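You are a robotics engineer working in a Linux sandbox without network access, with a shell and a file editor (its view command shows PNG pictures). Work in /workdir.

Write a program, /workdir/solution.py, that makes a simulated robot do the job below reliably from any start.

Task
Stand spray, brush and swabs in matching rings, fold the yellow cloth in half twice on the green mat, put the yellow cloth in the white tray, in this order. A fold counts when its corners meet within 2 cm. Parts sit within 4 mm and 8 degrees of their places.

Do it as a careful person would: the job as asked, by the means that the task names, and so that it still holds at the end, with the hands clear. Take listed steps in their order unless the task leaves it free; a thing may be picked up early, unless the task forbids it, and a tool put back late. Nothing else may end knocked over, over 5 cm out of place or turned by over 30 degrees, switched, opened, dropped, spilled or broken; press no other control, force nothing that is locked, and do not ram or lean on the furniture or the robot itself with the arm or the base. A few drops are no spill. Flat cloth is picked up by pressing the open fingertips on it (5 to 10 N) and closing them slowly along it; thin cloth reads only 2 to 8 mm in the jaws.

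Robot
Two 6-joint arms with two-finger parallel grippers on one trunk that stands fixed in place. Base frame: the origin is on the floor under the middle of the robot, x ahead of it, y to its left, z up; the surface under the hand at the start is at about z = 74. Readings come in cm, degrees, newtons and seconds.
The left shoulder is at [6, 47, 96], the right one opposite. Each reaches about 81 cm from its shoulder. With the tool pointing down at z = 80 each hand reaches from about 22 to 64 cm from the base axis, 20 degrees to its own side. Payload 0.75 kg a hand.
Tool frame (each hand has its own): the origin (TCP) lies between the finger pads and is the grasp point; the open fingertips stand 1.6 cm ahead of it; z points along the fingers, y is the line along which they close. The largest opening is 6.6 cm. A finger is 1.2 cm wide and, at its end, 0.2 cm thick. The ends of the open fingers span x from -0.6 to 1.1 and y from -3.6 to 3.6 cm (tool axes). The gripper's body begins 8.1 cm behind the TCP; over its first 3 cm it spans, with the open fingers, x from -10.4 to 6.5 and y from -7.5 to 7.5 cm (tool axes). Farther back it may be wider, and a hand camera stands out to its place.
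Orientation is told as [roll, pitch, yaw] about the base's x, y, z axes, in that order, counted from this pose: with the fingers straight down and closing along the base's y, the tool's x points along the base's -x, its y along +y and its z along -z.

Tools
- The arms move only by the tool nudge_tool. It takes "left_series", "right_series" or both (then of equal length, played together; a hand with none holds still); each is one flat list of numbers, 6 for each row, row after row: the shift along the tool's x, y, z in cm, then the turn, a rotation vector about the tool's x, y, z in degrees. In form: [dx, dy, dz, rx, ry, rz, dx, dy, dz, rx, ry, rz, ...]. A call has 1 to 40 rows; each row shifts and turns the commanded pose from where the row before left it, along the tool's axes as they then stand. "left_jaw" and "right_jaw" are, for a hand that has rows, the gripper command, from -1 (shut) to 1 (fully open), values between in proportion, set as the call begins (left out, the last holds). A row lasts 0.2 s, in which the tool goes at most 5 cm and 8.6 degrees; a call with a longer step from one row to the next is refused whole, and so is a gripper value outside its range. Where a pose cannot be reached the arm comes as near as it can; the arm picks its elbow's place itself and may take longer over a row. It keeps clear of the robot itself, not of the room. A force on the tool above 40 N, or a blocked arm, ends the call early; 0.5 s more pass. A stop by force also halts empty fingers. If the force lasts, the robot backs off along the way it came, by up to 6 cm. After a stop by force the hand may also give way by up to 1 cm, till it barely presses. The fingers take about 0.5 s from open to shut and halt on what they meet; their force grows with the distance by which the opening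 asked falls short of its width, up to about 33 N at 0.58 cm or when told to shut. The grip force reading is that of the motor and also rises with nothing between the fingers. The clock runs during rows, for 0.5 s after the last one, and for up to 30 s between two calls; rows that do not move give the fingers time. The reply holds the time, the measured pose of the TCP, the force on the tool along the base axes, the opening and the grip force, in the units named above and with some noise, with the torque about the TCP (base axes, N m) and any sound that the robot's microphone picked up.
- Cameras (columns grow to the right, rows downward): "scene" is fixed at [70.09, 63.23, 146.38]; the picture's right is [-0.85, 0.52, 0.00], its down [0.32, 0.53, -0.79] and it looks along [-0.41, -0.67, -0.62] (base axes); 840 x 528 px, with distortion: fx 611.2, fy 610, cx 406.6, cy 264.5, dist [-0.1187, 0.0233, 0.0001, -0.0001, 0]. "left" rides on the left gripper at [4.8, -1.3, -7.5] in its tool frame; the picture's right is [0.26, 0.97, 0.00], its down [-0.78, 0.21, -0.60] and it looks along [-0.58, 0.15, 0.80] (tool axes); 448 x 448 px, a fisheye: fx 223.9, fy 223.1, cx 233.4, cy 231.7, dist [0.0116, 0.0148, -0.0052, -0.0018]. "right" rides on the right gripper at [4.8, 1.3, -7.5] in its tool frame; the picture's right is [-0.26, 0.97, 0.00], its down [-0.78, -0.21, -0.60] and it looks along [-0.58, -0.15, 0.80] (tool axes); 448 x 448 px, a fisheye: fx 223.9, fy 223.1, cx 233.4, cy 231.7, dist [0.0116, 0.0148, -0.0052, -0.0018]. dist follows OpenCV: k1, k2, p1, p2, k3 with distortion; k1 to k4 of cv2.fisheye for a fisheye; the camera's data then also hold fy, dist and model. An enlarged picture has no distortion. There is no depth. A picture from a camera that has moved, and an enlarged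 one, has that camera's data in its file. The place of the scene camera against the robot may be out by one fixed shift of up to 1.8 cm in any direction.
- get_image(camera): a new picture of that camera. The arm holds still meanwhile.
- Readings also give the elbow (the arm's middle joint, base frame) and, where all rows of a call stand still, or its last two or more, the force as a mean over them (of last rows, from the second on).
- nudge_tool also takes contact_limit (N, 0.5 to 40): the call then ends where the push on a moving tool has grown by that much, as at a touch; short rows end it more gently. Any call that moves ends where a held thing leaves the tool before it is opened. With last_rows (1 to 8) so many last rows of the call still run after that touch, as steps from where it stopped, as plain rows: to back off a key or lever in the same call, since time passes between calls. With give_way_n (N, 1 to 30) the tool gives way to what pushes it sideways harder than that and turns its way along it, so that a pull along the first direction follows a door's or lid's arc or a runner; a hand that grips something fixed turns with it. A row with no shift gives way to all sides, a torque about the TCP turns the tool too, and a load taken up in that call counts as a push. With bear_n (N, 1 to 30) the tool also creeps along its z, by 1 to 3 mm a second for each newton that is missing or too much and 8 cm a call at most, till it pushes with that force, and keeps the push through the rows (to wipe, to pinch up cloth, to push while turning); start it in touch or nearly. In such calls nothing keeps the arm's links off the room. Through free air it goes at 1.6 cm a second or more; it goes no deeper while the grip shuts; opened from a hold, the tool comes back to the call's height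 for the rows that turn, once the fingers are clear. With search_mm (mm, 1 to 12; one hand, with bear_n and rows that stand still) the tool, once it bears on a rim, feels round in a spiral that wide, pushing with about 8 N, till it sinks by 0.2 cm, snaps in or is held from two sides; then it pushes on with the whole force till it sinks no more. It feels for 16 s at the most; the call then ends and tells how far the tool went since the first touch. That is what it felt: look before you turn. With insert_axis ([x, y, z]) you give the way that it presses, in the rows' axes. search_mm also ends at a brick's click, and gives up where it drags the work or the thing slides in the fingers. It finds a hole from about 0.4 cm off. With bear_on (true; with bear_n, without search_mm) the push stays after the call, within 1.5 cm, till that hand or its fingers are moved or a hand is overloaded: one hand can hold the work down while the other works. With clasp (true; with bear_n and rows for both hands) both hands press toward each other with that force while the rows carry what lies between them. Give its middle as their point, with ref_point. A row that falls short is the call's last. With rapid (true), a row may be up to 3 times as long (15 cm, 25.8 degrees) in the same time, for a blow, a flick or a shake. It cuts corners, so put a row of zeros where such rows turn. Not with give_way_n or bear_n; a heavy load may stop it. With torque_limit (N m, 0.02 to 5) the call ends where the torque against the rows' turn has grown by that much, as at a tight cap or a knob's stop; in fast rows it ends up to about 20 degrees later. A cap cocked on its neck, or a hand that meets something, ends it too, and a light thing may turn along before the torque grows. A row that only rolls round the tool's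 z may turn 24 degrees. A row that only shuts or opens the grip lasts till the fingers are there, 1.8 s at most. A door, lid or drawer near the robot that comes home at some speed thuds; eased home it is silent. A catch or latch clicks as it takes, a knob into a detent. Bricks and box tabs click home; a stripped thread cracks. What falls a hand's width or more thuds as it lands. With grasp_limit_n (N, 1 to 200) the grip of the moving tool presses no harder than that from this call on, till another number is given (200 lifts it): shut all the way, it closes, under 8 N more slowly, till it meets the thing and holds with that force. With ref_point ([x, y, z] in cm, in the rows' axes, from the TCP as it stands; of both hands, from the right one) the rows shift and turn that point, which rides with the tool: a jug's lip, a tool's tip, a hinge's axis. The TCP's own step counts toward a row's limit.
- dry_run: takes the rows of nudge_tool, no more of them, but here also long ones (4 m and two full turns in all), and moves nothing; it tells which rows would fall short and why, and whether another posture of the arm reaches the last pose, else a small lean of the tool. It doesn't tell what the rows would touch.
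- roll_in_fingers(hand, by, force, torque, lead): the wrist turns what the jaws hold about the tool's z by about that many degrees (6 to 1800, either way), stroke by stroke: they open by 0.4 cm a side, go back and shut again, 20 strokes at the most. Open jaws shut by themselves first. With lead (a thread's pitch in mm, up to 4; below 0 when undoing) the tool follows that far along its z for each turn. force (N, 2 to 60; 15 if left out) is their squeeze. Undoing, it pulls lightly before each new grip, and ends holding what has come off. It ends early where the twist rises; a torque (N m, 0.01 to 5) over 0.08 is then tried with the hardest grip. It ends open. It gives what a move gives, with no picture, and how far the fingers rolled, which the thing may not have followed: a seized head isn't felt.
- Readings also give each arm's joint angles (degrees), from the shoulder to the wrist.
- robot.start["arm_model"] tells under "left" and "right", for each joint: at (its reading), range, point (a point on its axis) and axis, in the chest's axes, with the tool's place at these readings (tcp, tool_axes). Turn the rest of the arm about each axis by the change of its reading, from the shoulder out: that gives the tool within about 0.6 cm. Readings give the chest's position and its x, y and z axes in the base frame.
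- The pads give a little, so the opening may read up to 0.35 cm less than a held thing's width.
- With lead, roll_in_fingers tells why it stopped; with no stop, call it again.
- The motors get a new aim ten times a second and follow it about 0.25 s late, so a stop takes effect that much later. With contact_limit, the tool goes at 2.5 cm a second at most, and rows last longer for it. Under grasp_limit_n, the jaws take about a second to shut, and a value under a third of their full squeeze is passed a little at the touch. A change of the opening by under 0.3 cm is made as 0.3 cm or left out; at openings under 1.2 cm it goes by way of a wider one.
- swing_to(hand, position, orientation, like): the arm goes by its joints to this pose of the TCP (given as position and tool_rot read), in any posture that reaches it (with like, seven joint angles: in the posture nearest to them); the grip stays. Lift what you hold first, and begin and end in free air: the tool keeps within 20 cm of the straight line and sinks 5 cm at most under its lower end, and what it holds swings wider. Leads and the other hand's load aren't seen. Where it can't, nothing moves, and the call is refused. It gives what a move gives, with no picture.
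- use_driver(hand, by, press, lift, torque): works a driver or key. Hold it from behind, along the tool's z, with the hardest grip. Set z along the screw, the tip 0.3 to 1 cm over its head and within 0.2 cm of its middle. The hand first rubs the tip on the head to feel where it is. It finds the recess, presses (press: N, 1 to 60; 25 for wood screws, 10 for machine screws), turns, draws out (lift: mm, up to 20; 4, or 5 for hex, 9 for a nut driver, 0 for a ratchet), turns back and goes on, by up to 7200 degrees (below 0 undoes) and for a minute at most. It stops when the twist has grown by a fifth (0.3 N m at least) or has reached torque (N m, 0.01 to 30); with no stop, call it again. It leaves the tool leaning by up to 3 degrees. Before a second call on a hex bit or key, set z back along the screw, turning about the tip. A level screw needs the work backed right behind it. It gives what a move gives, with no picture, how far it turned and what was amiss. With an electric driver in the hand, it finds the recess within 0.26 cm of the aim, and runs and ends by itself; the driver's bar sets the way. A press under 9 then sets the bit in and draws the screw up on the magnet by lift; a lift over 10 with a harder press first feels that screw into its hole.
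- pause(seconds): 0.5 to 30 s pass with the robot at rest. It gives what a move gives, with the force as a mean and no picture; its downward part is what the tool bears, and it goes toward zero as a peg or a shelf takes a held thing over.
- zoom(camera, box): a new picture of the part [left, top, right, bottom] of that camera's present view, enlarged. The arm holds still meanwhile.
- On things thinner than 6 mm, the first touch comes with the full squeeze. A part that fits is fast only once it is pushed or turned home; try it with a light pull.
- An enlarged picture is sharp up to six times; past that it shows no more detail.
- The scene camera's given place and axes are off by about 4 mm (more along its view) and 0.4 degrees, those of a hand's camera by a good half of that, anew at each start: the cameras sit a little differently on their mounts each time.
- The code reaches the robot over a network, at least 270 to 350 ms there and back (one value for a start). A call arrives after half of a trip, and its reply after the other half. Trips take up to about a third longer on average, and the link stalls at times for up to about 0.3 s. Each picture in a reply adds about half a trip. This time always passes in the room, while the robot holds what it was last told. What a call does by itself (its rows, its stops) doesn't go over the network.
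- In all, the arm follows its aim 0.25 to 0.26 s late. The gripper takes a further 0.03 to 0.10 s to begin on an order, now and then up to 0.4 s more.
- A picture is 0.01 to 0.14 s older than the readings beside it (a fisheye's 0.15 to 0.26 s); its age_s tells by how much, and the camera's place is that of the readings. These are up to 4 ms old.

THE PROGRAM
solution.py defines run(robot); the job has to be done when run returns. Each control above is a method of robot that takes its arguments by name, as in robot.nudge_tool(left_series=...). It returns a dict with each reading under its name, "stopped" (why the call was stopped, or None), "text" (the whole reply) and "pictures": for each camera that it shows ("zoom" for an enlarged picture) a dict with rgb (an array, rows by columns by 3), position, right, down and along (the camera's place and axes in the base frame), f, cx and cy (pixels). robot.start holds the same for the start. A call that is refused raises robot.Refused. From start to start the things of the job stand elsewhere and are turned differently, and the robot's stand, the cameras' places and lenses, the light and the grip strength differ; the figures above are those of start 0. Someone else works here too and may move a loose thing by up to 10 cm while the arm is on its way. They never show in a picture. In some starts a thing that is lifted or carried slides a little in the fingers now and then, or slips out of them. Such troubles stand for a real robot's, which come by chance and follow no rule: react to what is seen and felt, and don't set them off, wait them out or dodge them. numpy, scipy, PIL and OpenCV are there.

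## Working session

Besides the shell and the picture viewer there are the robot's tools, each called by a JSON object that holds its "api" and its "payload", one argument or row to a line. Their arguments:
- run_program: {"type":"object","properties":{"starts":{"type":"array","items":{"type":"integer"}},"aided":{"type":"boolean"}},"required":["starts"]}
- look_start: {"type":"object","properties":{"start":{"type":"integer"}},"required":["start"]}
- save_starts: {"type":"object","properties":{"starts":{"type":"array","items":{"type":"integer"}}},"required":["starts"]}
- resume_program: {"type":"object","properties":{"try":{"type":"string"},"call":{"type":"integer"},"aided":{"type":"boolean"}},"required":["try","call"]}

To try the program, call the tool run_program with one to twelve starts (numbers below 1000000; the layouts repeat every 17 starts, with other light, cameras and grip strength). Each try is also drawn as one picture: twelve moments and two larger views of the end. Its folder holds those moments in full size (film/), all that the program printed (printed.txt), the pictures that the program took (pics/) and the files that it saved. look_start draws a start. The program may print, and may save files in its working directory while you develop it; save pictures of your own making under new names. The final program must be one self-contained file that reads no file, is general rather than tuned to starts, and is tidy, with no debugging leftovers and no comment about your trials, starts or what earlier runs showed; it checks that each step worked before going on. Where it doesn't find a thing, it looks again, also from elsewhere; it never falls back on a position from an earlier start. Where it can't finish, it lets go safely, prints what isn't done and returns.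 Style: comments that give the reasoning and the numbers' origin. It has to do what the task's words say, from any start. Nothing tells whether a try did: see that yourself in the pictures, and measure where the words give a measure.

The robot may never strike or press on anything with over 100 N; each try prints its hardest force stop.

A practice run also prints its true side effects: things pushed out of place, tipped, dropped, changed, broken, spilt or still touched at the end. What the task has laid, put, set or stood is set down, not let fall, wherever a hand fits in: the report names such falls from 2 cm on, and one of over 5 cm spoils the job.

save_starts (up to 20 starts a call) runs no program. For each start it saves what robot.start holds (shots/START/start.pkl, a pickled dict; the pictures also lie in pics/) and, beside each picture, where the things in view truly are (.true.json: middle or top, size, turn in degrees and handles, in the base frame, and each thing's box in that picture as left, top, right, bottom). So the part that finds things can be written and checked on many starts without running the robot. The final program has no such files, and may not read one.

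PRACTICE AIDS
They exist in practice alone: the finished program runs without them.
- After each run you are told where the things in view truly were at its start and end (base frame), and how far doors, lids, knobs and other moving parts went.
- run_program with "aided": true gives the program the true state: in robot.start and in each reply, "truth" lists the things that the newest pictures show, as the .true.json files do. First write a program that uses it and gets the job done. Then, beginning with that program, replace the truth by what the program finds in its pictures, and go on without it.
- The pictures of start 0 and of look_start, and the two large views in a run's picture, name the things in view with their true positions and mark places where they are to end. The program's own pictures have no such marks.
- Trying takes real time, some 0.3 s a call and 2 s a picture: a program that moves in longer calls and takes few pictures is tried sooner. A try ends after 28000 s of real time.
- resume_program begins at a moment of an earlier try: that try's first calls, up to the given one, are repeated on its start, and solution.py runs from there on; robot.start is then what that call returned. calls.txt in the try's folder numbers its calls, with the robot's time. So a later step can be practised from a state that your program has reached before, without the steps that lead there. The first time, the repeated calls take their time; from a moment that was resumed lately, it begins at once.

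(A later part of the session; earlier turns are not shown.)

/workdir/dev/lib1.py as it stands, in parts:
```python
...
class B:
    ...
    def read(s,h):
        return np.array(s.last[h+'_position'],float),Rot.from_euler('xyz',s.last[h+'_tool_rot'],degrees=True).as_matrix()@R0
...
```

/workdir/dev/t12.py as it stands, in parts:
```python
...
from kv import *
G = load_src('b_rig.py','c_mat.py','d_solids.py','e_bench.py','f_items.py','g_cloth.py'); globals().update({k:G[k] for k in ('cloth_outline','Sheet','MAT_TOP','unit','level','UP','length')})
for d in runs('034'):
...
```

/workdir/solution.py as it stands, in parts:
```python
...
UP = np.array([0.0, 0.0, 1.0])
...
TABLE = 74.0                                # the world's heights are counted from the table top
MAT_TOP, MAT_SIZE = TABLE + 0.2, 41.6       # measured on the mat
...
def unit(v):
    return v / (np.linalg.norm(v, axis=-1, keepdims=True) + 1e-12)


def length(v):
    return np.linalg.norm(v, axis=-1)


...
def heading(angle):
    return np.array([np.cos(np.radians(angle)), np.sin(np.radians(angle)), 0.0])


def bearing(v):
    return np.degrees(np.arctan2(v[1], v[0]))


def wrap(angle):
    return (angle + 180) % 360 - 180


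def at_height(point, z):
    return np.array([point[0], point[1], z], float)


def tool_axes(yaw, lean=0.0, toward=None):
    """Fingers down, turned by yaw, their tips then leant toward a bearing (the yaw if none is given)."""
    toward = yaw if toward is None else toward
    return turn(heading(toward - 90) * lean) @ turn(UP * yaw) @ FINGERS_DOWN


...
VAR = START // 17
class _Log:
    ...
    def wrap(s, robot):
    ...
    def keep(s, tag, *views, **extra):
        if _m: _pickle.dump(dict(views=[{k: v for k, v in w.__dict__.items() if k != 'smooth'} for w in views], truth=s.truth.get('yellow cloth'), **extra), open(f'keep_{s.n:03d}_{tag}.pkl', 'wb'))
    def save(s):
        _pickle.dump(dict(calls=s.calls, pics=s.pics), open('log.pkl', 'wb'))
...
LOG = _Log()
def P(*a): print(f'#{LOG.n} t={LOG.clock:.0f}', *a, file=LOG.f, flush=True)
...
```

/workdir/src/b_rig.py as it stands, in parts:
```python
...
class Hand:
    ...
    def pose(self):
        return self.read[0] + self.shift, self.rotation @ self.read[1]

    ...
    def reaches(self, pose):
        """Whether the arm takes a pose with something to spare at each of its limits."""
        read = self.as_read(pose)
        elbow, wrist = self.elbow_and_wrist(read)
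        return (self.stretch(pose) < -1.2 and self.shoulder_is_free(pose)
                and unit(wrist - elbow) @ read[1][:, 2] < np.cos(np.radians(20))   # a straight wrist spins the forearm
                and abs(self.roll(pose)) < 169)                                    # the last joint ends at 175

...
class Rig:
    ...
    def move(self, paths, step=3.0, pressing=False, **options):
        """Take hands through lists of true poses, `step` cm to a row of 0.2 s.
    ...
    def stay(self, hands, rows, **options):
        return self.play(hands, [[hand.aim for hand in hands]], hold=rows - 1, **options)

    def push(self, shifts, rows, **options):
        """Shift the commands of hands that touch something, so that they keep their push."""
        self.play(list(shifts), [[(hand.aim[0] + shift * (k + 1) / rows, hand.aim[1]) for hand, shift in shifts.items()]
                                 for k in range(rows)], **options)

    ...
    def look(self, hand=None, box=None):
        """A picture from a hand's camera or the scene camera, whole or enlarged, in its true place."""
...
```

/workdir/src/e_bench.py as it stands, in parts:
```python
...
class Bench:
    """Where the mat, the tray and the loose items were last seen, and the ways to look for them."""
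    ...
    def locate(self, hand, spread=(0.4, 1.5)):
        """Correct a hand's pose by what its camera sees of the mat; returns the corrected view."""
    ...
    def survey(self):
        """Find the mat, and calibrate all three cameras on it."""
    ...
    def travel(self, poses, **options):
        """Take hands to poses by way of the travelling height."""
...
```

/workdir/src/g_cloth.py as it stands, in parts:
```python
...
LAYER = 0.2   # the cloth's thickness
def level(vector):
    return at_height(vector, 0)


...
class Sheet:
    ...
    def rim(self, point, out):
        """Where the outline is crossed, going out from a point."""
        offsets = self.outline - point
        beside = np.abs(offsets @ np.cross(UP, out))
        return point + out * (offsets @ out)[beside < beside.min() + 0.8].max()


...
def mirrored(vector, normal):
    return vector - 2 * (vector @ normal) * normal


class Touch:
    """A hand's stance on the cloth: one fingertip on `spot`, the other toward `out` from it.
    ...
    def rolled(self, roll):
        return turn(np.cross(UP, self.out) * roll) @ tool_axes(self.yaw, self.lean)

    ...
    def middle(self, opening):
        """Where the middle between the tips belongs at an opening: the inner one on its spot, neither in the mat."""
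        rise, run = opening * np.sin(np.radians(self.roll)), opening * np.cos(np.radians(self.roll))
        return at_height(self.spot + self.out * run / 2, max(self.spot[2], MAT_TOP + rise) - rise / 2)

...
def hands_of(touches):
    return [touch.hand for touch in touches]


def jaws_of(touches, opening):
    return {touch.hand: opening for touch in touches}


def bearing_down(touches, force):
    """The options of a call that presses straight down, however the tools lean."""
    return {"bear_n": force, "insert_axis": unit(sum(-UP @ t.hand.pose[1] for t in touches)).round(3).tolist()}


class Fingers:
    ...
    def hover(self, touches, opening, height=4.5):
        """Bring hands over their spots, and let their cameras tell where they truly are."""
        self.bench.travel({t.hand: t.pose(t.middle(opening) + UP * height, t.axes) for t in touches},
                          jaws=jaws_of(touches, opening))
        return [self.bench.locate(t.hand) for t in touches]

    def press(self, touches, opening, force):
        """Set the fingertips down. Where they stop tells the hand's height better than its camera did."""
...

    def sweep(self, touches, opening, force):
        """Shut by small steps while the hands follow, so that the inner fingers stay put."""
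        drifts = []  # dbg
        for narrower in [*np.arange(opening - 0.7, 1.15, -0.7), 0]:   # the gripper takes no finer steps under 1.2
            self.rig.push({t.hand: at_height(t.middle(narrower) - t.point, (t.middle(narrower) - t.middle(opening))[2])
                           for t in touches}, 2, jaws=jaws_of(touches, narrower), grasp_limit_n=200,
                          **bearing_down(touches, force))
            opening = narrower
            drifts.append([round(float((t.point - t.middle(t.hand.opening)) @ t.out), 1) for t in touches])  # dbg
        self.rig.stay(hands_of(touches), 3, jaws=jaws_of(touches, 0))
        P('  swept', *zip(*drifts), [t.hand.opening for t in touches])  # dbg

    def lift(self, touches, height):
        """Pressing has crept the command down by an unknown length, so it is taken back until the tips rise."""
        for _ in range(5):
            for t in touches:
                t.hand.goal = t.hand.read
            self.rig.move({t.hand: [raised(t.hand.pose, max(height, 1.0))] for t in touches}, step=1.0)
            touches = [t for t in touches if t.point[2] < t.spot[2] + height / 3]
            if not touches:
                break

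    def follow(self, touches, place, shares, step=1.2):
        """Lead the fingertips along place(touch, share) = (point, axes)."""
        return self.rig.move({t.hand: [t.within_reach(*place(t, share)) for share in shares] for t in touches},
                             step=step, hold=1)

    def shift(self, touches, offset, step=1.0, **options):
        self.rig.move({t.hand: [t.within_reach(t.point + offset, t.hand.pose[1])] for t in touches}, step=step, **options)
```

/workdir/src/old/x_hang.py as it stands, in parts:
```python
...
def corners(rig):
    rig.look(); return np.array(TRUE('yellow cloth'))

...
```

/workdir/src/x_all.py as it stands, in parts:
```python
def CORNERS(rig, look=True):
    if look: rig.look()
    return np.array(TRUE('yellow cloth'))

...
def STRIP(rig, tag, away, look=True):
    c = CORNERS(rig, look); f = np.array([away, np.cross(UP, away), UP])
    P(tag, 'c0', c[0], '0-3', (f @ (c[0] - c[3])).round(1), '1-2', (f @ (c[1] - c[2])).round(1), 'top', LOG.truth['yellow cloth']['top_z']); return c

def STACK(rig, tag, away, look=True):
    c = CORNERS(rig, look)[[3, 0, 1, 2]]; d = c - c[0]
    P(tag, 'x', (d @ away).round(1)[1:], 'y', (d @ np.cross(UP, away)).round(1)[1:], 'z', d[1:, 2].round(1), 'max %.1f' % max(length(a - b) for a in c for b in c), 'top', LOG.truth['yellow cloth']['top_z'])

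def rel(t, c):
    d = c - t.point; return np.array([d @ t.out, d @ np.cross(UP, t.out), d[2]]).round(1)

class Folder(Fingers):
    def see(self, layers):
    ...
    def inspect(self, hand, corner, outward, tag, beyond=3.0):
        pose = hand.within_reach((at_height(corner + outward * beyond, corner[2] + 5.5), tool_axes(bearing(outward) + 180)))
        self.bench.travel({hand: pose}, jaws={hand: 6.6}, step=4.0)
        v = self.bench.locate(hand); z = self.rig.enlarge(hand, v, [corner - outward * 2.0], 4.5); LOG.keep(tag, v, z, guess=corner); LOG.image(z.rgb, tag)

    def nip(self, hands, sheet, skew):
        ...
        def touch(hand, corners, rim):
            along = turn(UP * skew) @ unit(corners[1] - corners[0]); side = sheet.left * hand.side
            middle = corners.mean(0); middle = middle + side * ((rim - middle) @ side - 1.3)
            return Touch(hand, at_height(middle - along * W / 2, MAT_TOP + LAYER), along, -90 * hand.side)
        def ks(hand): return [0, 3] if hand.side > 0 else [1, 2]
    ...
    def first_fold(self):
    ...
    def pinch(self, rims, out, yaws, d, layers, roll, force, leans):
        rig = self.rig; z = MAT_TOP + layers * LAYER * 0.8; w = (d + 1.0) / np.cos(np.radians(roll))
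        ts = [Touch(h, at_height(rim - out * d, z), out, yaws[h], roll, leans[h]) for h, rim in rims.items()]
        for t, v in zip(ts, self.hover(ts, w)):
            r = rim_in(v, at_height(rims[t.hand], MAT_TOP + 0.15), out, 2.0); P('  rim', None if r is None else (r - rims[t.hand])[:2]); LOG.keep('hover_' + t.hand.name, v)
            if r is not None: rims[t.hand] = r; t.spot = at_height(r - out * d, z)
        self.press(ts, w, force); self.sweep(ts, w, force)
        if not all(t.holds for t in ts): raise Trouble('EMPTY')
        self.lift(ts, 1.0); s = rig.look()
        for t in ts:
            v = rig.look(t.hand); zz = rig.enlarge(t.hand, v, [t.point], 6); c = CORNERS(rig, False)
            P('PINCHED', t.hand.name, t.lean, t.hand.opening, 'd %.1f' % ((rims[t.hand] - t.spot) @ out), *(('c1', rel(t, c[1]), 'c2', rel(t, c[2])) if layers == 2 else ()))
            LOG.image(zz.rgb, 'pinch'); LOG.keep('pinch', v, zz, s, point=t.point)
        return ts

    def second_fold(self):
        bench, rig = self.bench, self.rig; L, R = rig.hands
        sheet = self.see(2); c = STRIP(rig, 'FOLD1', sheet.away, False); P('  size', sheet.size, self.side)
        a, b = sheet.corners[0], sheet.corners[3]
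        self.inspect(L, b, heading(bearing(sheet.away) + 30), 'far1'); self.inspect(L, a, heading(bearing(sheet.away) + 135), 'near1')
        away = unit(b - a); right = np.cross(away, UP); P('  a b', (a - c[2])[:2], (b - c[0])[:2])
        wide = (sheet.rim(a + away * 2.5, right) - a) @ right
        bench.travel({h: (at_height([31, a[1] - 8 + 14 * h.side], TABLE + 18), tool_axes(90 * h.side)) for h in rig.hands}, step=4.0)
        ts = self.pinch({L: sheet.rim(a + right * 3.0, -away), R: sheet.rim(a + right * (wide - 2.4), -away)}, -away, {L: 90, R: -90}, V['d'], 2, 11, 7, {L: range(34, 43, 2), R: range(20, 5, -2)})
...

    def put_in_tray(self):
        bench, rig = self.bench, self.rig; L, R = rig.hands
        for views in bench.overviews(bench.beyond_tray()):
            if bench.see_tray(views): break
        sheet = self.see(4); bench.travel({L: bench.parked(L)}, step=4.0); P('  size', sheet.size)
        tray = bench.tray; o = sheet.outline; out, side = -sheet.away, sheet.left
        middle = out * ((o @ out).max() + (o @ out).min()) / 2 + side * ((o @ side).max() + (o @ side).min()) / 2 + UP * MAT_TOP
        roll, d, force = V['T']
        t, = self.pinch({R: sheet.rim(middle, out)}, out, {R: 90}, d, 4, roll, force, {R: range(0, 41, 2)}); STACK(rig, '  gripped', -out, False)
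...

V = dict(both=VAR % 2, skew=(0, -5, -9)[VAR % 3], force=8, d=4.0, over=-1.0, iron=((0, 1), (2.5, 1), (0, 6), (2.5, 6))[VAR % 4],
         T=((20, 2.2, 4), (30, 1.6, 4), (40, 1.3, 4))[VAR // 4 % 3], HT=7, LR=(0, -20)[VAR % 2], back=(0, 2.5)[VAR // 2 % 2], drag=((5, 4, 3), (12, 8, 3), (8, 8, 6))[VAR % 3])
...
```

```bash
cd /workdir/src; cp x_all.py old/x_all_034.py; cp g_cloth.py old/g_cloth_034.py
python3 - <<'E'
s=open('g_cloth.py').read()
a=s.index('    def sweep(self'); b=s.index('    def lift(self')
s=s[:a]+'''    def sweep(self, touches, opening, last, force):
        """Shut or open by small steps while the hands follow, so that the inner fingers stay put."""
        drifts = []  # dbg
        wide = max(opening, last)
        steps = [*np.arange(wide, 1.15, -0.7), 0]   # the gripper takes no finer steps under 1.2
        for step in (steps if last < opening else steps[::-1])[1:]:
            self.rig.push({t.hand: at_height(t.middle(step) - t.point, (t.middle(step) - t.middle(opening))[2])
                           for t in touches}, 2, jaws=jaws_of(touches, step), grasp_limit_n=200,
                          **bearing_down(touches, force))
            opening = step
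            drifts.append([round(float((t.point - t.middle(t.hand.opening)) @ t.out), 1) for t in touches])  # dbg
        self.rig.stay(hands_of(touches), 3, jaws=jaws_of(touches, last))
        P('  swept', *zip(*drifts), [t.hand.opening for t in touches])  # dbg

    def drag(self, hand, spot, shift):
        """Slide the top layer with shut fingers; the pads take it along, and the layers under it stay."""
        radial = bearing(spot - hand.shoulder)
        t = Touch(hand, spot, heading(radial + 90), radial)
        self.hover([t], 0)
        self.press([t], 0, 4)
        goal = t.point + shift
        for _ in range(3):   # friction keeps the hand up to 0.5 cm behind its command
            rest = level(goal - t.point)
            if rest @ unit(shift) < 0.2:
                break
            self.rig.push({hand: rest}, int(length(rest) / 0.5) + 1, **bearing_down([t], 4))
        t.spot = t.point
        self.lift([t], 3)

'''+s[b:]
open('g_cloth.py','w').write(s)

s=open('x_all.py').read()
s=s.replace("self.sweep(ts, w, force)","self.sweep(ts, w, 0, force)")
s=s.replace("at_height(middle - along * W / 2, MAT_TOP + LAYER)","at_height(middle - along * (W / 2 - (V['bias'] if hand.side < 0 else 0)), MAT_TOP + LAYER)")
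a=s.index('    def second_fold'); b=s.index('    def put_in_tray')
s=s[:a]+'''    def square_up(self):
        bench, rig = self.bench, self.rig; L, R = rig.hands; away = heading(bench.mat.yaw); left = np.cross(UP, away)
        c = STRIP(rig, 'LAID1', away)
        bench.travel({R: (bench.mat.middle + [-11, -15, 20], tool_axes(0))}, step=4.0)
        for _ in range(3):
            want = away * V['par']; e0, e1 = level(c[3] + want - c[0]), level(c[2] + want - c[1])
            if max(length(e0), length(e1)) < 0.65: break
            far = e0 @ away > 0.4 and length(e1) < length(e0) + 1 or e1 @ away > -0.4 and length(e0) > length(e1)
            k, e, inward = (0, e0, -away) if far else (1, e1, away)
            self.drag(L, at_height(c[k] + inward * 2.5 - left * 2.5, MAT_TOP + 0.4), e); P('  drag', k, e[:2])
            c = STRIP(rig, 'DRAG1', away)

    def second_fold(self):
        bench, rig = self.bench, self.rig; L, R = rig.hands
        sheet = self.see(2); c = STRIP(rig, 'FOLD1', sheet.away, False)
        a, b = sheet.corners[0], sheet.corners[3]
        away = unit(b - a); right = np.cross(away, UP); P('  a b', (a - c[2])[:2], (b - c[3])[:2])
        b = b - away * max((c[0] - c[3]) @ away, 0) + right * max((c[3] - c[0]) @ right, 0)
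        wide = (sheet.rim(a + away * 2.5, right) - a) @ right
        bench.travel({h: (at_height([31, a[1] - 8 + 14 * h.side], TABLE + 18), tool_axes(90 * h.side)) for h in rig.hands}, step=4.0)
        ts = self.pinch({L: sheet.rim(a + right * V['e'], -away), R: sheet.rim(a + right * (wide - 2.4), -away)}, -away, {L: 90, R: -90}, V['d'], 2, 11, 7, {L: range(34, 43, 2), R: range(20, 5, -2)})
        start = {t: t.point for t in ts}
        ends = {t: at_height(b + mirrored(level(t.spot - a), away) + away * V['over'], MAT_TOP + 1.1) for t in ts}
        rolls = {t: next((r for r in range(-20, 45, 2) if t.hand.reaches(t.pose(ends[t] + away * 1.5, t.rolled(r)))), 30) for t in ts}; P('  rolls', list(rolls.values()))
        def place(t, x):
            f = x if x < 0.5 else 0.5 + np.sin(np.pi * (x - 0.5)) / 2
            return start[t] + f * (ends[t] - start[t]) + UP * 9 * np.sin(np.pi * x), t.rolled(t.roll + (rolls[t] - t.roll) * f)
        self.follow(ts, place, np.linspace(0.05, 0.8, 16)); bench.locate(L), bench.locate(R)
        self.follow(ts, place, np.linspace(0.85, 0.999, 4), 0.8); k2 = CORNERS(rig)
        P('  moved', level(k2[0] - c[0]), 'tip', rel(ts[0], k2[3]), L.opening, R.opening, 'c1', rel(ts[0], k2[1]), 'c2', rel(ts[0], k2[2]))
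        LOG.keep('down', rig.look(L), rig.look(R), rig.look(), tips=[t.point for t in ts])
        self.shift(ts, away * V['free'][0] + UP * 0.3, 0.5, hold=1, jaws=jaws_of(ts, V['free'][1]))
        self.shift(ts, UP * 5.5 + away * V['free'][2])
        rig.move({h: [(h.pose[0] + UP * 7 - right * 6 * h.side - away * 6, h.pose[1])] for h in rig.hands}, step=2)
        STACK(rig, 'FOLD2', away)
        self.see(4); self.inspect(L, b + UP * 0.5, heading(bearing(away) + 30), 'far2')
        for e in (1.2, 3.0):
            t = Touch(L, at_height(b + right * e - away * 6.5, MAT_TOP + 0.8), away, V['yaw'], 0, range(0, 43, 2)); self.hover([t], 0)
            self.press([t], 0, V['iron']); self.sweep([t], 0, 5.6, V['iron']); rig.stay([L], 10, **bearing_down([t], V['iron']))
            P('  iron at', rel(t, CORNERS(rig)[2]), t.lean); t.spot = t.point
            self.lift([t], 3); STACK(rig, 'IRONED', away)
        self.inspect(L, b + UP * 0.5, heading(bearing(away) + 30), 'far3')

'''+s[b:]
a=s.index('V = dict(both')
s=s[:a]+'''V = dict(both=1, skew=0, force=8, d=4.0, over=0.3, bias=(0.0, 0.5)[VAR % 2], par=(0.9, 0.0, 0.9)[VAR % 3], e=(3.0, 5.0)[VAR // 6 % 2], free=((0.7, 2.6, 0), (1.6, 4.0, 1.0))[VAR // 3 % 2], iron=(12, 22)[VAR % 2], yaw=-90)
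def run(robot):
    robot = LOG.wrap(robot)
    try:
        P('V', *[V[k] for k in ('bias', 'par', 'e', 'free', 'iron')]); bench = Bench(robot); bench.survey(); F = Folder(bench)
        F.first_fold(); F.square_up(); F.second_fold()
    except Exception as e:
        import traceback; P('TROUBLE', traceback.format_exc()[-700:])
    finally:
        LOG.save()
'''
open('x_all.py','w').write(s)
E
./mk.sh b_rig.py c_mat.py d_solids.py e_bench.py f_items.py g_cloth.py x_all.py; python3 -m py_compile ../solution.py && echo ok
```

```text
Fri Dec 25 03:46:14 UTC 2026
ok
```

{"api": "run_program", "payload": {
  "starts": [0,20,38,56,74,92,110,128,146,164,182,200],
  "aided": true
}}

```text
start 0: the program ran to its end; ended at 232 s after 133 calls; force stops 0; side effects: none; picture: runs/035_start0/film.png
truly, at the start (base frame, cm): screen spray middle [61.4, -45.0, 79.6], turned 40.0 degrees; dust brush middle [69.0, -16.5, 78.2], turned 88.0 degrees; swab tube middle [67.9, -31.0, 78.0], turned -88.0 degrees; yellow cloth middle [46.0, 7.0, 74.3], its own corners [[27.6, 22.0, 74.3], [31.1, -10.2, 74.3], [63.3, -7.4, 74.3], [59.8, 24.8, 74.3]], 100% lying open; green mat top [47.3, 8.0, 74.2], turned 90.0 degrees; white tray top [39.1, -25.0, 74.4], turned 90.0 degrees; battery cell middle [34.8, -43.0, 75.5], turned -90.0 degrees; battery cell middle [38.8, -43.0, 75.5], turned 90.0 degrees; white tray middle [41.8, -25.0, 75.7], turned -90.0 degrees; battery cell middle [42.8, -43.0, 75.5], turned 90.0 degrees; battery cell middle [46.8, -43.0, 75.5], turned -90.0 degrees; cell rest middle [44.8, -43.0, 74.5], turned -90.0 degrees; battery cell middle [50.8, -43.0, 75.5], turned -90.0 degrees; battery cell middle [54.8, -43.0, 75.5], turned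 90.0 degrees; lower battery shell middle [44.8, -64.0, 74.6], turned -90.0 degrees
truly, at the end (base frame, cm): screen spray middle [61.4, -45.0, 79.6], turned 40.0 degrees; dust brush middle [69.0, -16.5, 78.2], turned 88.0 degrees; swab tube middle [67.9, -31.0, 78.0], turned -88.0 degrees; yellow cloth middle [55.0, 5.3, 74.8], its own corners [[62.6, 12.0, 74.3], [63.9, 11.8, 74.3], [63.4, 13.7, 76.1], [61.3, 12.1, 74.3]], 28% lying open; green mat top [47.3, 8.0, 74.2], turned 90.0 degrees; white tray top [39.1, -25.0, 74.4], turned 90.0 degrees; white tray middle [41.8, -25.0, 75.7], turned -90.0 degrees; battery cell middle [34.8, -43.0, 75.5], turned -90.0 degrees; battery cell middle [38.8, -43.0, 75.5], turned 90.0 degrees; battery cell middle [42.8, -43.0, 75.5], turned 90.0 degrees; battery cell middle [46.8, -43.0, 75.5], turned -90.0 degrees; cell rest middle [44.8, -43.0, 74.5], turned -90.0 degrees; battery cell middle [50.8, -43.0, 75.5], turned -90.0 degrees; battery cell middle [54.8, -43.0, 75.5], turned 90.0 degrees

start 20: the program ran to its end; ended at 248 s after 137 calls; force stops 0; side effects: none; picture: runs/035_start20/film.png
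truly, at the start (base frame, cm): screen spray middle [63.0, -22.0, 79.6], turned 85.0 degrees; dust brush middle [58.3, -20.8, 78.2], turned 3.0 degrees; swab tube middle [67.3, -28.1, 78.0], turned 127.0 degrees; yellow cloth middle [45.0, 7.6, 74.3], its own corners [[26.7, 22.7, 74.3], [30.0, -9.4, 74.3], [62.2, -6.9, 74.3], [58.9, 25.3, 74.3]], 100% lying open; green mat top [47.3, 8.0, 74.2], turned 90.0 degrees; white tray top [39.1, -25.0, 74.4], turned 90.0 degrees; white tray middle [41.8, -25.0, 75.7], turned -90.0 degrees; battery cell middle [34.8, -43.0, 75.5], turned -90.0 degrees; battery cell middle [38.8, -43.0, 75.5], turned 90.0 degrees; battery cell middle [42.8, -43.0, 75.5], turned 90.0 degrees; battery cell middle [46.8, -43.0, 75.5], turned -90.0 degrees; cell rest middle [44.8, -43.0, 74.5], turned -90.0 degrees; battery cell middle [50.8, -43.0, 75.5], turned -90.0 degrees; battery cell middle [54.8, -43.0, 75.5], turned 90.0 degrees
truly, at the end (base frame, cm): screen spray middle [63.0, -22.0, 79.6], turned 85.0 degrees; dust brush middle [58.3, -20.8, 78.2], turned 3.0 degrees; swab tube middle [67.3, -28.1, 78.0], turned 127.0 degrees; yellow cloth middle [53.3, 6.0, 74.8], its own corners [[60.4, 15.4, 74.4], [61.3, 12.5, 75.7], [59.2, 13.0, 75.9], [62.0, 12.6, 74.4]], 27% lying open; green mat top [47.3, 8.0, 74.2], turned 90.0 degrees; white tray top [39.1, -25.0, 74.4], turned 90.0 degrees; white tray middle [41.8, -25.0, 75.7], turned -90.0 degrees; battery cell middle [34.8, -43.0, 75.5], turned -90.0 degrees; battery cell middle [38.8, -43.0, 75.5], turned 90.0 degrees; battery cell middle [42.8, -43.0, 75.5], turned 90.0 degrees; battery cell middle [46.8, -43.0, 75.5], turned -90.0 degrees; cell rest middle [44.8, -43.0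, 74.5], turned -90.0 degrees; battery cell middle [50.8, -43.0, 75.5], turned -90.0 degrees; battery cell middle [54.8, -43.0, 75.5], turned 90.0 degrees

start 38: the program ran to its end; ended at 196 s after 109 calls; force stops 0; side effects: none; picture: runs/035_start38/film.png
truly, at the start (base frame, cm): screen spray middle [63.7, -40.5, 79.6], turned -136.0 degrees; dust brush middle [59.7, -25.6, 78.2], turned -145.0 degrees; swab tube middle [68.8, -22.5, 78.0], turned -136.0 degrees; yellow cloth middle [47.5, 6.2, 74.3], its own corners [[29.7, 21.9, 74.3], [32.0, -10.4, 74.3], [64.2, -8.8, 74.3], [62.0, 23.4, 74.3]], 100% lying open; green mat top [47.3, 3.0, 74.2], turned 90.0 degrees; white tray top [39.1, -30.0, 74.4], turned 90.0 degrees; minus contact middle [35.6, -88.1, 75.5], turned -90.0 degrees; bridge contact middle [42.2, -88.1, 75.5], turned -90.0 degrees; lower battery shell middle [44.8, -69.0, 74.6], turned -90.0 degrees; contact rest middle [44.8, -90.5, 74.5], turned -90.0 degrees; battery cell middle [34.8, -48.0, 75.5], turned -90.0 degrees; upper battery shell middle [56.3, -69.0, 74.7], turned -90.0 degrees; battery cell middle [38.8, -48.0, 75.5], turned 90.0 degrees; battery cell middle [42.8, -48.0, 75.5], turned 90.0 degrees; cell rest middle [44.8, -48.0, 74.5], turned -90.0 degrees
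truly, at the end (base frame, cm): screen spray middle [63.7, -40.5, 79.6], turned -136.0 degrees; dust brush middle [59.7, -25.6, 78.2], turned -145.0 degrees; swab tube middle [68.8, -22.5, 78.0], turned -136.0 degrees; yellow cloth middle [53.5, 6.1, 74.7], its own corners [[62.3, 14.1, 74.5], [62.0, 12.1, 75.0], [60.2, 12.8, 75.8], [61.6, 13.4, 74.3]], 27% lying open; green mat top [47.3, 3.0, 74.2], turned 90.0 degrees; white tray top [39.1, -30.0, 74.4], turned 90.0 degrees; white tray middle [41.8, -30.0, 75.7], turned -90.0 degrees; battery cell middle [34.8, -48.0, 75.5], turned -90.0 degrees; battery cell middle [38.8, -48.0, 75.5], turned 90.0 degrees; battery cell middle [42.8, -48.0, 75.5], turned 90.0 degrees; battery cell middle [46.8, -48.0, 75.5], turned -90.0 degrees; cell rest middle [44.8, -48.0, 74.5], turned -90.0 degrees; battery cell middle [50.8, -48.0, 75.5], turned -90.0 degrees; battery cell middle [54.8, -48.0, 75.5], turned 90.0 degrees

start 56: the program ran to its end; ended at 232 s after 130 calls; force stops 0; side effects: none; picture: runs/035_start56/film.png
truly, at the start (base frame, cm): screen spray middle [72.9, -24.1, 79.6], turned 88.0 degrees; dust brush middle [60.4, -28.3, 78.2], turned -36.0 degrees; swab tube middle [61.7, -41.7, 78.0], turned 133.0 degrees; yellow cloth middle [48.7, -3.0, 74.3], its own corners [[29.2, 10.5, 74.3], [35.2, -21.3, 74.3], [67.0, -16.0, 74.3], [61.1, 15.8, 74.3]], 100% lying open; green mat top [47.3, -2.0, 74.2], turned 90.0 degrees; white tray top [39.1, -35.0, 74.4], turned 90.0 degrees; white tray middle [41.8, -35.0, 75.7], turned -90.0 degrees; battery cell middle [34.8, -53.0, 75.5], turned -90.0 degrees; battery cell middle [38.8, -53.0, 75.5], turned 90.0 degrees; battery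 cell middle [42.8, -53.0, 75.5], turned 90.0 degrees; battery cell middle [46.8, -53.0, 75.5], turned -90.0 degrees; cell rest middle [44.8, -53.0, 74.5], turned -90.0 degrees; battery cell middle [50.8, -53.0, 75.5], turned -90.0 degrees; battery cell middle [54.8, -53.0, 75.5], turned 90.0 degrees
truly, at the end (base frame, cm): screen spray middle [72.9, -24.1, 79.6], turned 88.0 degrees; dust brush middle [60.4, -28.3, 78.2], turned -36.0 degrees; swab tube middle [61.7, -41.7, 78.0], turned 133.0 degrees; yellow cloth middle [52.5, 5.8, 74.7], its own corners [[60.8, 14.1, 74.5], [58.9, 12.7, 75.8], [58.3, 13.2, 75.6], [61.8, 12.2, 74.3]], 28% lying open; green mat top [47.3, -2.0, 74.2], turned 90.0 degrees; white tray top [39.1, -35.0, 74.4], turned 90.0 degrees; white tray middle [41.8, -35.0, 75.7], turned -90.0 degrees; link strip middle [59.3, 53.4, 75.6], turned -90.0 degrees; battery cell middle [34.8, -53.0, 75.5], turned -90.0 degrees; battery cell middle [38.8, -53.0, 75.5], turned 90.0 degrees; battery cell middle [42.8, -53.0, 75.5], turned 90.0 degrees; module rest middle [53.3, 53.0, 74.7], turned -90.0 degrees; battery cell middle [46.8, -53.0, 75.5], turned -90.0 degrees; cell rest middle [44.8, -53.0, 74.5], turned -90.0 degrees; battery cell middle [50.8, -53.0, 75.5], turned -90.0 degrees; battery cell middle [54.8, -53.0, 75.5], turned 90.0 degrees

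start 74: the program ran to its end; ended at 217 s after 127 calls; force stops 0; side effects: none; picture: runs/035_start74/film.png
truly, at the start (base frame, cm): screen spray middle [61.7, -24.2, 79.6], turned 8.0 degrees; dust brush middle [62.6, -29.8, 78.2], turned 40.0 degrees; swab tube middle [70.8, -25.1, 78.0], turned -26.0 degrees; yellow cloth middle [49.1, 4.6, 74.3], its own corners [[30.7, 19.5, 74.3], [34.2, -12.6, 74.3], [66.4, -9.7, 74.3], [62.9, 22.4, 74.3]], 100% lying open; green mat top [47.3, 8.0, 74.2], turned 90.0 degrees; white tray top [39.1, -25.0, 74.4], turned 90.0 degrees; battery cell middle [38.8, -43.0, 75.5], turned 90.0 degrees; battery cell middle [42.8, -43.0, 75.5], turned 90.0 degrees; white tray middle [41.8, -25.0, 75.7], turned -90.0 degrees; battery cell middle [34.8, -43.0, 75.5], turned -90.0 degrees; battery cell middle [46.8, -43.0, 75.5], turned -90.0 degrees; cell rest middle [44.8, -43.0, 74.5], turned -90.0 degrees; battery cell middle [50.8, -43.0, 75.5], turned -90.0 degrees; battery cell middle [54.8, -43.0, 75.5], turned 90.0 degrees; lower battery shell middle [44.8, -64.0, 74.6], turned -90.0 degrees
truly, at the end (base frame, cm): screen spray middle [61.7, -24.2, 79.6], turned 8.0 degrees; dust brush middle [62.6, -29.8, 78.2], turned 40.0 degrees; swab tube middle [70.8, -25.1, 78.0], turned -26.0 degrees; yellow cloth middle [53.5, 4.9, 74.8], its own corners [[62.2, 12.2, 74.5], [62.8, 11.0, 75.4], [47.9, 5.9, 75.5], [62.8, 11.2, 74.3]], 26% lying open; green mat top [47.3, 8.0, 74.2], turned 90.0 degrees; white tray top [39.1, -25.0, 74.4], turned 90.0 degrees; white tray middle [41.8, -25.0, 75.7], turned -90.0 degrees; battery cell middle [34.8, -43.0, 75.5], turned -90.0 degrees; battery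 cell middle [38.8, -43.0, 75.5], turned 90.0 degrees; battery cell middle [42.8, -43.0, 75.5], turned 90.0 degrees; battery cell middle [46.8, -43.0, 75.5], turned -90.0 degrees; cell rest middle [44.8, -43.0, 74.5], turned -90.0 degrees; battery cell middle [50.8, -43.0, 75.5], turned -90.0 degrees; battery cell middle [54.8, -43.0, 75.5], turned 90.0 degrees

start 92: the program ran to its end; ended at 244 s after 136 calls; force stops 0; side effects: none; picture: runs/035_start92/film.png
truly, at the start (base frame, cm): screen spray middle [67.1, -28.9, 79.6], turned -89.0 degrees; dust brush middle [61.1, -39.8, 78.2], turned 88.0 degrees; swab tube middle [60.5, -25.8, 78.0], turned -92.0 degrees; yellow cloth middle [49.2, 7.8, 74.3], its own corners [[32.6, 24.6, 74.3], [32.7, -7.7, 74.3], [65.0, -8.3, 74.3], [64.9, 24.0, 74.3]], 100% lying open; green mat top [47.3, 8.0, 74.2], turned 90.0 degrees; white tray top [39.1, -25.0, 74.4], turned 90.0 degrees; battery cell middle [42.8, -43.0, 75.5], turned 90.0 degrees; battery cell middle [38.8, -43.0, 75.5], turned 90.0 degrees; battery cell middle [46.8, -43.0, 75.5], turned -90.0 degrees; white tray middle [41.8, -25.0, 75.7], turned -90.0 degrees; battery cell middle [34.8, -43.0, 75.5], turned -90.0 degrees; battery cell middle [50.8, -43.0, 75.5], turned -90.0 degrees; cell rest middle [44.8, -43.0, 74.5], turned -90.0 degrees; battery cell middle [54.8, -43.0, 75.5], turned 90.0 degrees; lower battery shell middle [44.8, -64.0, 74.6], turned -90.0 degrees
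truly, at the end (base frame, cm): screen spray middle [67.1, -28.9, 79.6], turned -89.0 degrees; dust brush middle [61.1, -39.8, 78.2], turned 88.0 degrees; swab tube middle [60.5, -25.8, 78.0], turned -92.0 degrees; yellow cloth middle [52.4, 6.5, 74.9], its own corners [[57.9, 16.5, 74.3], [58.5, 14.6, 75.8], [51.9, 12.3, 74.8], [61.7, 12.9, 74.4]], 27% lying open; green mat top [47.3, 8.0, 74.2], turned 90.0 degrees; white tray top [39.1, -25.0, 74.4], turned 90.0 degrees; white tray middle [41.8, -25.0, 75.7], turned -90.0 degrees; battery cell middle [34.8, -43.0, 75.5], turned -90.0 degrees; battery cell middle [38.8, -43.0, 75.5], turned 90.0 degrees; battery cell middle [42.8, -43.0, 75.5], turned 90.0 degrees; battery cell middle [46.8, -43.0, 75.5], turned -90.0 degrees; cell rest middle [44.8, -43.0, 74.5], turned -90.0 degrees; battery cell middle [50.8, -43.0, 75.5], turned -90.0 degrees; battery cell middle [54.8, -43.0, 75.5], turned 90.0 degrees

start 110: the program ran to its end; ended at 188 s after 110 calls; force stops 0; side effects: none; picture: runs/035_start110/film.png
truly, at the start (base frame, cm): screen spray middle [59.1, -27.2, 79.6], turned 175.0 degrees; dust brush middle [71.4, -20.6, 78.2], turned 16.0 degrees; swab tube middle [63.7, -17.4, 78.0], turned 33.0 degrees; yellow cloth middle [46.0, 5.9, 74.3], its own corners [[28.0, 21.3, 74.3], [30.7, -10.9, 74.3], [62.9, -8.9, 74.3], [60.3, 23.3, 74.3]], 100% lying open; green mat top [47.3, 8.0, 74.2], turned 90.0 degrees; white tray top [39.1, -25.0, 74.4], turned 90.0 degrees; white tray middle [41.8, -25.0, 75.7], turned -90.0 degrees; battery cell middle [38.8, -43.0, 75.5], turned 90.0 degrees; battery cell middle [34.8, -43.0, 75.5], turned -90.0 degrees; battery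 cell middle [42.8, -43.0, 75.5], turned 90.0 degrees; battery cell middle [46.8, -43.0, 75.5], turned -90.0 degrees; cell rest middle [44.8, -43.0, 74.5], turned -90.0 degrees; battery cell middle [50.8, -43.0, 75.5], turned -90.0 degrees; battery cell middle [54.8, -43.0, 75.5], turned 90.0 degrees
truly, at the end (base frame, cm): screen spray middle [59.1, -27.2, 79.6], turned 175.0 degrees; dust brush middle [71.4, -20.6, 78.2], turned 16.0 degrees; swab tube middle [63.7, -17.4, 78.0], turned 33.0 degrees; yellow cloth middle [53.0, 5.2, 75.0], its own corners [[62.5, 12.5, 74.5], [60.5, 11.8, 74.7], [59.5, 11.0, 75.0], [62.0, 12.0, 74.3]], 26% lying open; green mat top [47.3, 8.0, 74.2], turned 90.0 degrees; white tray top [39.1, -25.0, 74.4], turned 90.0 degrees; white tray middle [41.8, -25.0, 75.7], turned -90.0 degrees; battery cell middle [34.8, -43.0, 75.5], turned -90.0 degrees; battery cell middle [38.8, -43.0, 75.5], turned 90.0 degrees; battery cell middle [42.8, -43.0, 75.5], turned 90.0 degrees; battery cell middle [46.8, -43.0, 75.5], turned -90.0 degrees; cell rest middle [44.8, -43.0, 74.5], turned -90.0 degrees; battery cell middle [50.8, -43.0, 75.5], turned -90.0 degrees; battery cell middle [54.8, -43.0, 75.5], turned 90.0 degrees

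start 128: the program ran to its end; ended at 232 s after 135 calls; force stops 0; side effects: none; picture: runs/035_start128/film.png
truly, at the start (base frame, cm): screen spray middle [60.0, -22.8, 79.6], turned 149.0 degrees; dust brush middle [60.8, -35.2, 78.2], turned -93.0 degrees; swab tube middle [68.4, -33.7, 78.0], turned -13.0 degrees; yellow cloth middle [45.0, 10.9, 74.3], its own corners [[26.7, 25.9, 74.3], [30.1, -6.2, 74.3], [62.2, -3.5, 74.3], [58.8, 28.6, 74.3]], 100% lying open; green mat top [47.3, 8.0, 74.2], turned 90.0 degrees; white tray top [39.1, -25.0, 74.4], turned 90.0 degrees; battery cell middle [42.8, -43.0, 75.5], turned 90.0 degrees; battery cell middle [38.8, -43.0, 75.5], turned 90.0 degrees; battery cell middle [46.8, -43.0, 75.5], turned -90.0 degrees; battery cell middle [34.8, -43.0, 75.5], turned -90.0 degrees; cell rest middle [44.8, -43.0, 74.5], turned -90.0 degrees; battery cell middle [50.8, -43.0, 75.5], turned -90.0 degrees; battery cell middle [54.8, -43.0, 75.5], turned 90.0 degrees; white tray middle [41.8, -25.0, 75.7], turned -90.0 degrees; lower battery shell middle [44.8, -64.0, 74.6], turned -90.0 degrees; upper battery shell middle [56.3, -64.0, 74.7], turned -90.0 degrees
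truly, at the end (base frame, cm): screen spray middle [60.0, -22.8, 79.6], turned 149.0 degrees; dust brush middle [60.8, -35.2, 78.2], turned -93.0 degrees; swab tube middle [68.4, -33.7, 78.0], turned -13.0 degrees; yellow cloth middle [52.7, 5.8, 74.8], its own corners [[60.0, 15.0, 74.7], [60.3, 12.4, 75.0], [59.1, 12.4, 74.9], [61.6, 12.6, 74.4]], 27% lying open; green mat top [47.3, 8.0, 74.2], turned 90.0 degrees; white tray top [39.1, -25.0, 74.4], turned 90.0 degrees; white tray middle [41.8, -25.0, 75.7], turned -90.0 degrees; battery cell middle [34.8, -43.0, 75.5], turned -90.0 degrees; battery cell middle [38.8, -43.0, 75.5], turned 90.0 degrees; battery cell middle [42.8, -43.0, 75.5], turned 90.0 degrees; battery cell middle [46.8, -43.0, 75.5], turned -90.0 degrees; cell rest middle [44.8, -43.0, 74.5], turned -90.0 degrees; battery cell middle [50.8, -43.0, 75.5], turned -90.0 degrees; battery cell middle [54.8, -43.0, 75.5], turned 90.0 degrees

start 146: the program ran to its end; ended at 217 s after 127 calls; force stops 0; side effects: none; picture: runs/035_start146/film.png
truly, at the start (base frame, cm): screen spray middle [68.1, -14.7, 79.6], turned 152.0 degrees; dust brush middle [72.3, -28.3, 78.2], turned -13.0 degrees; swab tube middle [62.2, -30.9, 78.0], turned -96.0 degrees; yellow cloth middle [45.4, 7.4, 74.3], its own corners [[27.6, 23.0, 74.3], [29.9, -9.2, 74.3], [62.2, -7.6, 74.3], [59.8, 24.7, 74.3]], 100% lying open; green mat top [47.3, 8.0, 74.2], turned 90.0 degrees; white tray top [39.1, -25.0, 74.4], turned 90.0 degrees; white tray middle [41.8, -25.0, 75.7], turned -90.0 degrees; battery cell middle [38.8, -43.0, 75.5], turned 90.0 degrees; battery cell middle [34.8, -43.0, 75.5], turned -90.0 degrees; battery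 cell middle [42.8, -43.0, 75.5], turned 90.0 degrees; battery cell middle [46.8, -43.0, 75.5], turned -90.0 degrees; cell rest middle [44.8, -43.0, 74.5], turned -90.0 degrees; battery cell middle [50.8, -43.0, 75.5], turned -90.0 degrees; battery cell middle [54.8, -43.0, 75.5], turned 90.0 degrees
truly, at the end (base frame, cm): screen spray middle [68.1, -14.7, 79.6], turned 152.0 degrees; dust brush middle [72.3, -28.3, 78.2], turned -13.0 degrees; swab tube middle [62.2, -30.9, 78.0], turned -96.0 degrees; yellow cloth middle [53.7, 6.7, 74.8], its own corners [[62.1, 14.0, 74.3], [62.1, 13.8, 74.6], [57.2, 14.2, 75.9], [60.0, 15.0, 74.4]], 27% lying open; green mat top [47.3, 8.0, 74.2], turned 90.0 degrees; white tray top [39.1, -25.0, 74.4], turned 90.0 degrees; white tray middle [41.8, -25.0, 75.7], turned -90.0 degrees; battery cell middle [34.8, -43.0, 75.5], turned -90.0 degrees; battery cell middle [38.8, -43.0, 75.5], turned 90.0 degrees; battery cell middle [42.8, -43.0, 75.5], turned 90.0 degrees; battery cell middle [46.8, -43.0, 75.5], turned -90.0 degrees; cell rest middle [44.8, -43.0, 74.5], turned -90.0 degrees; battery cell middle [50.8, -43.0, 75.5], turned -90.0 degrees; battery cell middle [54.8, -43.0, 75.5], turned 90.0 degrees

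start 164: the program ran to its end; ended at 194 s after 111 calls; force stops 0; side effects: none; picture: runs/035_start164/film.png
truly, at the start (base frame, cm): screen spray middle [59.4, -21.9, 79.6], turned -11.0 degrees; dust brush middle [61.1, -36.8, 78.2], turned 155.0 degrees; swab tube middle [58.9, -27.8, 78.0], turned -26.0 degrees; yellow cloth middle [45.3, 7.2, 74.3], its own corners [[26.5, 21.6, 74.3], [31.0, -10.4, 74.3], [63.0, -6.6, 74.3], [58.5, 25.4, 74.3]], 100% lying open; green mat top [47.3, 8.0, 74.2], turned 90.0 degrees; white tray top [39.1, -25.0, 74.4], turned 90.0 degrees; battery cell middle [38.8, -43.0, 75.5], turned 90.0 degrees; battery cell middle [34.8, -43.0, 75.5], turned -90.0 degrees; battery cell middle [42.8, -43.0, 75.5], turned 90.0 degrees; white tray middle [41.8, -25.0, 75.7], turned -90.0 degrees; battery cell middle [46.8, -43.0, 75.5], turned -90.0 degrees; cell rest middle [44.8, -43.0, 74.5], turned -90.0 degrees; battery cell middle [50.8, -43.0, 75.5], turned -90.0 degrees; battery cell middle [54.8, -43.0, 75.5], turned 90.0 degrees; lower battery shell middle [44.8, -64.0, 74.6], turned -90.0 degrees
truly, at the end (base frame, cm): screen spray middle [59.4, -21.9, 79.6], turned -11.0 degrees; dust brush middle [61.1, -36.8, 78.2], turned 155.0 degrees; swab tube middle [58.9, -27.8, 78.0], turned -26.0 degrees; yellow cloth middle [52.3, 6.2, 74.7], its own corners [[59.9, 15.0, 74.5], [58.7, 13.7, 75.0], [57.4, 14.0, 75.3], [61.8, 13.0, 74.4]], 28% lying open; green mat top [47.3, 8.0, 74.2], turned 90.0 degrees; white tray top [39.1, -25.0, 74.4], turned 90.0 degrees; white tray middle [41.8, -25.0, 75.7], turned -90.0 degrees; battery cell middle [34.8, -43.0, 75.5], turned -90.0 degrees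; battery cell middle [38.8, -43.0, 75.5], turned 90.0 degrees; battery cell middle [42.8, -43.0, 75.5], turned 90.0 degrees; battery cell middle [46.8, -43.0, 75.5], turned -90.0 degrees; cell rest middle [44.8, -43.0, 74.5], turned -90.0 degrees; battery cell middle [50.8, -43.0, 75.5], turned -90.0 degrees; battery cell middle [54.8, -43.0, 75.5], turned 90.0 degrees

start 182: the program ran to its end; ended at 227 s after 126 calls; force stops 0; side effects: none; picture: runs/035_start182/film.png
truly, at the start (base frame, cm): screen spray middle [67.5, -30.7, 79.6], turned 66.0 degrees; dust brush middle [62.2, -31.6, 78.2], turned 88.0 degrees; swab tube middle [62.9, -17.7, 78.0], turned 175.0 degrees; yellow cloth middle [49.0, 7.6, 74.3], its own corners [[30.0, 21.7, 74.3], [34.9, -10.2, 74.3], [66.9, -6.0, 74.3], [62.0, 26.0, 74.3]], 100% lying open; green mat top [47.3, 8.0, 74.2], turned 90.0 degrees; white tray top [39.1, -25.0, 74.4], turned 90.0 degrees; battery cell middle [46.8, -43.0, 75.5], turned -90.0 degrees; battery cell middle [50.8, -43.0, 75.5], turned -90.0 degrees; battery cell middle [42.8, -43.0, 75.5], turned 90.0 degrees; battery cell middle [54.8, -43.0, 75.5], turned 90.0 degrees; battery cell middle [38.8, -43.0, 75.5], turned 90.0 degrees; cell rest middle [44.8, -43.0, 74.5], turned -90.0 degrees; battery cell middle [34.8, -43.0, 75.5], turned -90.0 degrees; white tray middle [41.8, -25.0, 75.7], turned -90.0 degrees; lower battery shell middle [44.8, -64.0, 74.6], turned -90.0 degrees; upper battery shell middle [56.3, -64.0, 74.7], turned -90.0 degrees
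truly, at the end (base frame, cm): screen spray middle [67.5, -30.7, 79.6], turned 66.0 degrees; dust brush middle [62.2, -31.6, 78.2], turned 88.0 degrees; swab tube middle [62.9, -17.7, 78.0], turned 175.0 degrees; yellow cloth middle [52.5, 5.8, 74.8], its own corners [[59.9, 13.9, 74.6], [59.9, 13.2, 75.2], [58.5, 13.3, 75.7], [61.0, 13.2, 74.4]], 26% lying open; green mat top [47.3, 8.0, 74.2], turned 90.0 degrees; white tray top [39.1, -25.0, 74.4], turned 90.0 degrees; white tray middle [41.8, -25.0, 75.7], turned -90.0 degrees; battery cell middle [34.8, -43.0, 75.5], turned -90.0 degrees; battery cell middle [38.8, -43.0, 75.5], turned 90.0 degrees; battery cell middle [42.8, -43.0, 75.5], turned 90.0 degrees; battery cell middle [46.8, -43.0, 75.5], turned -90.0 degrees; cell rest middle [44.8, -43.0, 74.5], turned -90.0 degrees; battery cell middle [50.8, -43.0, 75.5], turned -90.0 degrees; battery cell middle [54.8, -43.0, 75.5], turned 90.0 degrees

start 200: the program ran to its end; ended at 193 s after 110 calls; force stops 0; side effects: none; picture: runs/035_start200/film.png
truly, at the start (base frame, cm): screen spray middle [66.5, -18.5, 79.6], turned 165.0 degrees; dust brush middle [65.7, -30.4, 78.2], turned -76.0 degrees; swab tube middle [60.9, -41.2, 78.0], turned 7.0 degrees; yellow cloth middle [45.7, 5.7, 74.3], its own corners [[27.6, 21.0, 74.3], [30.5, -11.2, 74.3], [62.7, -9.0, 74.3], [59.8, 23.2, 74.3]], 100% lying open; green mat top [47.3, 8.0, 74.2], turned 90.0 degrees; white tray top [39.1, -25.0, 74.4], turned 90.0 degrees; minus contact middle [35.6, -83.1, 75.5], turned -90.0 degrees; bridge contact middle [42.2, -83.1, 75.5], turned -90.0 degrees; contact rest middle [44.8, -85.5, 74.5], turned -90.0 degrees; lower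 battery shell middle [44.8, -64.0, 74.6], turned -90.0 degrees; white tray middle [41.8, -25.0, 75.7], turned -90.0 degrees
truly, at the end (base frame, cm): screen spray middle [66.5, -18.5, 79.6], turned 165.0 degrees; dust brush middle [65.7, -30.4, 78.2], turned -76.0 degrees; swab tube middle [60.9, -41.2, 78.0], turned 7.0 degrees; yellow cloth middle [53.5, 5.8, 74.7], its own corners [[62.7, 12.9, 74.4], [61.1, 13.3, 74.9], [61.0, 12.8, 75.4], [61.3, 12.9, 74.3]], 27% lying open; green mat top [47.3, 8.0, 74.2], turned 90.0 degrees; white tray top [39.1, -25.0, 74.4], turned 90.0 degrees; white tray middle [41.8, -25.0, 75.7], turned -90.0 degrees; battery cell middle [34.8, -43.0, 75.5], turned -90.0 degrees; battery cell middle [38.8, -43.0, 75.5], turned 90.0 degrees; battery cell middle [42.8, -43.0, 75.5], turned 90.0 degrees; battery cell middle [46.8, -43.0, 75.5], turned -90.0 degrees; cell rest middle [44.8, -43.0, 74.5], turned -90.0 degrees; battery cell middle [50.8, -43.0, 75.5], turned -90.0 degrees; battery cell middle [54.8, -43.0, 75.5], turned 90.0 degrees
```

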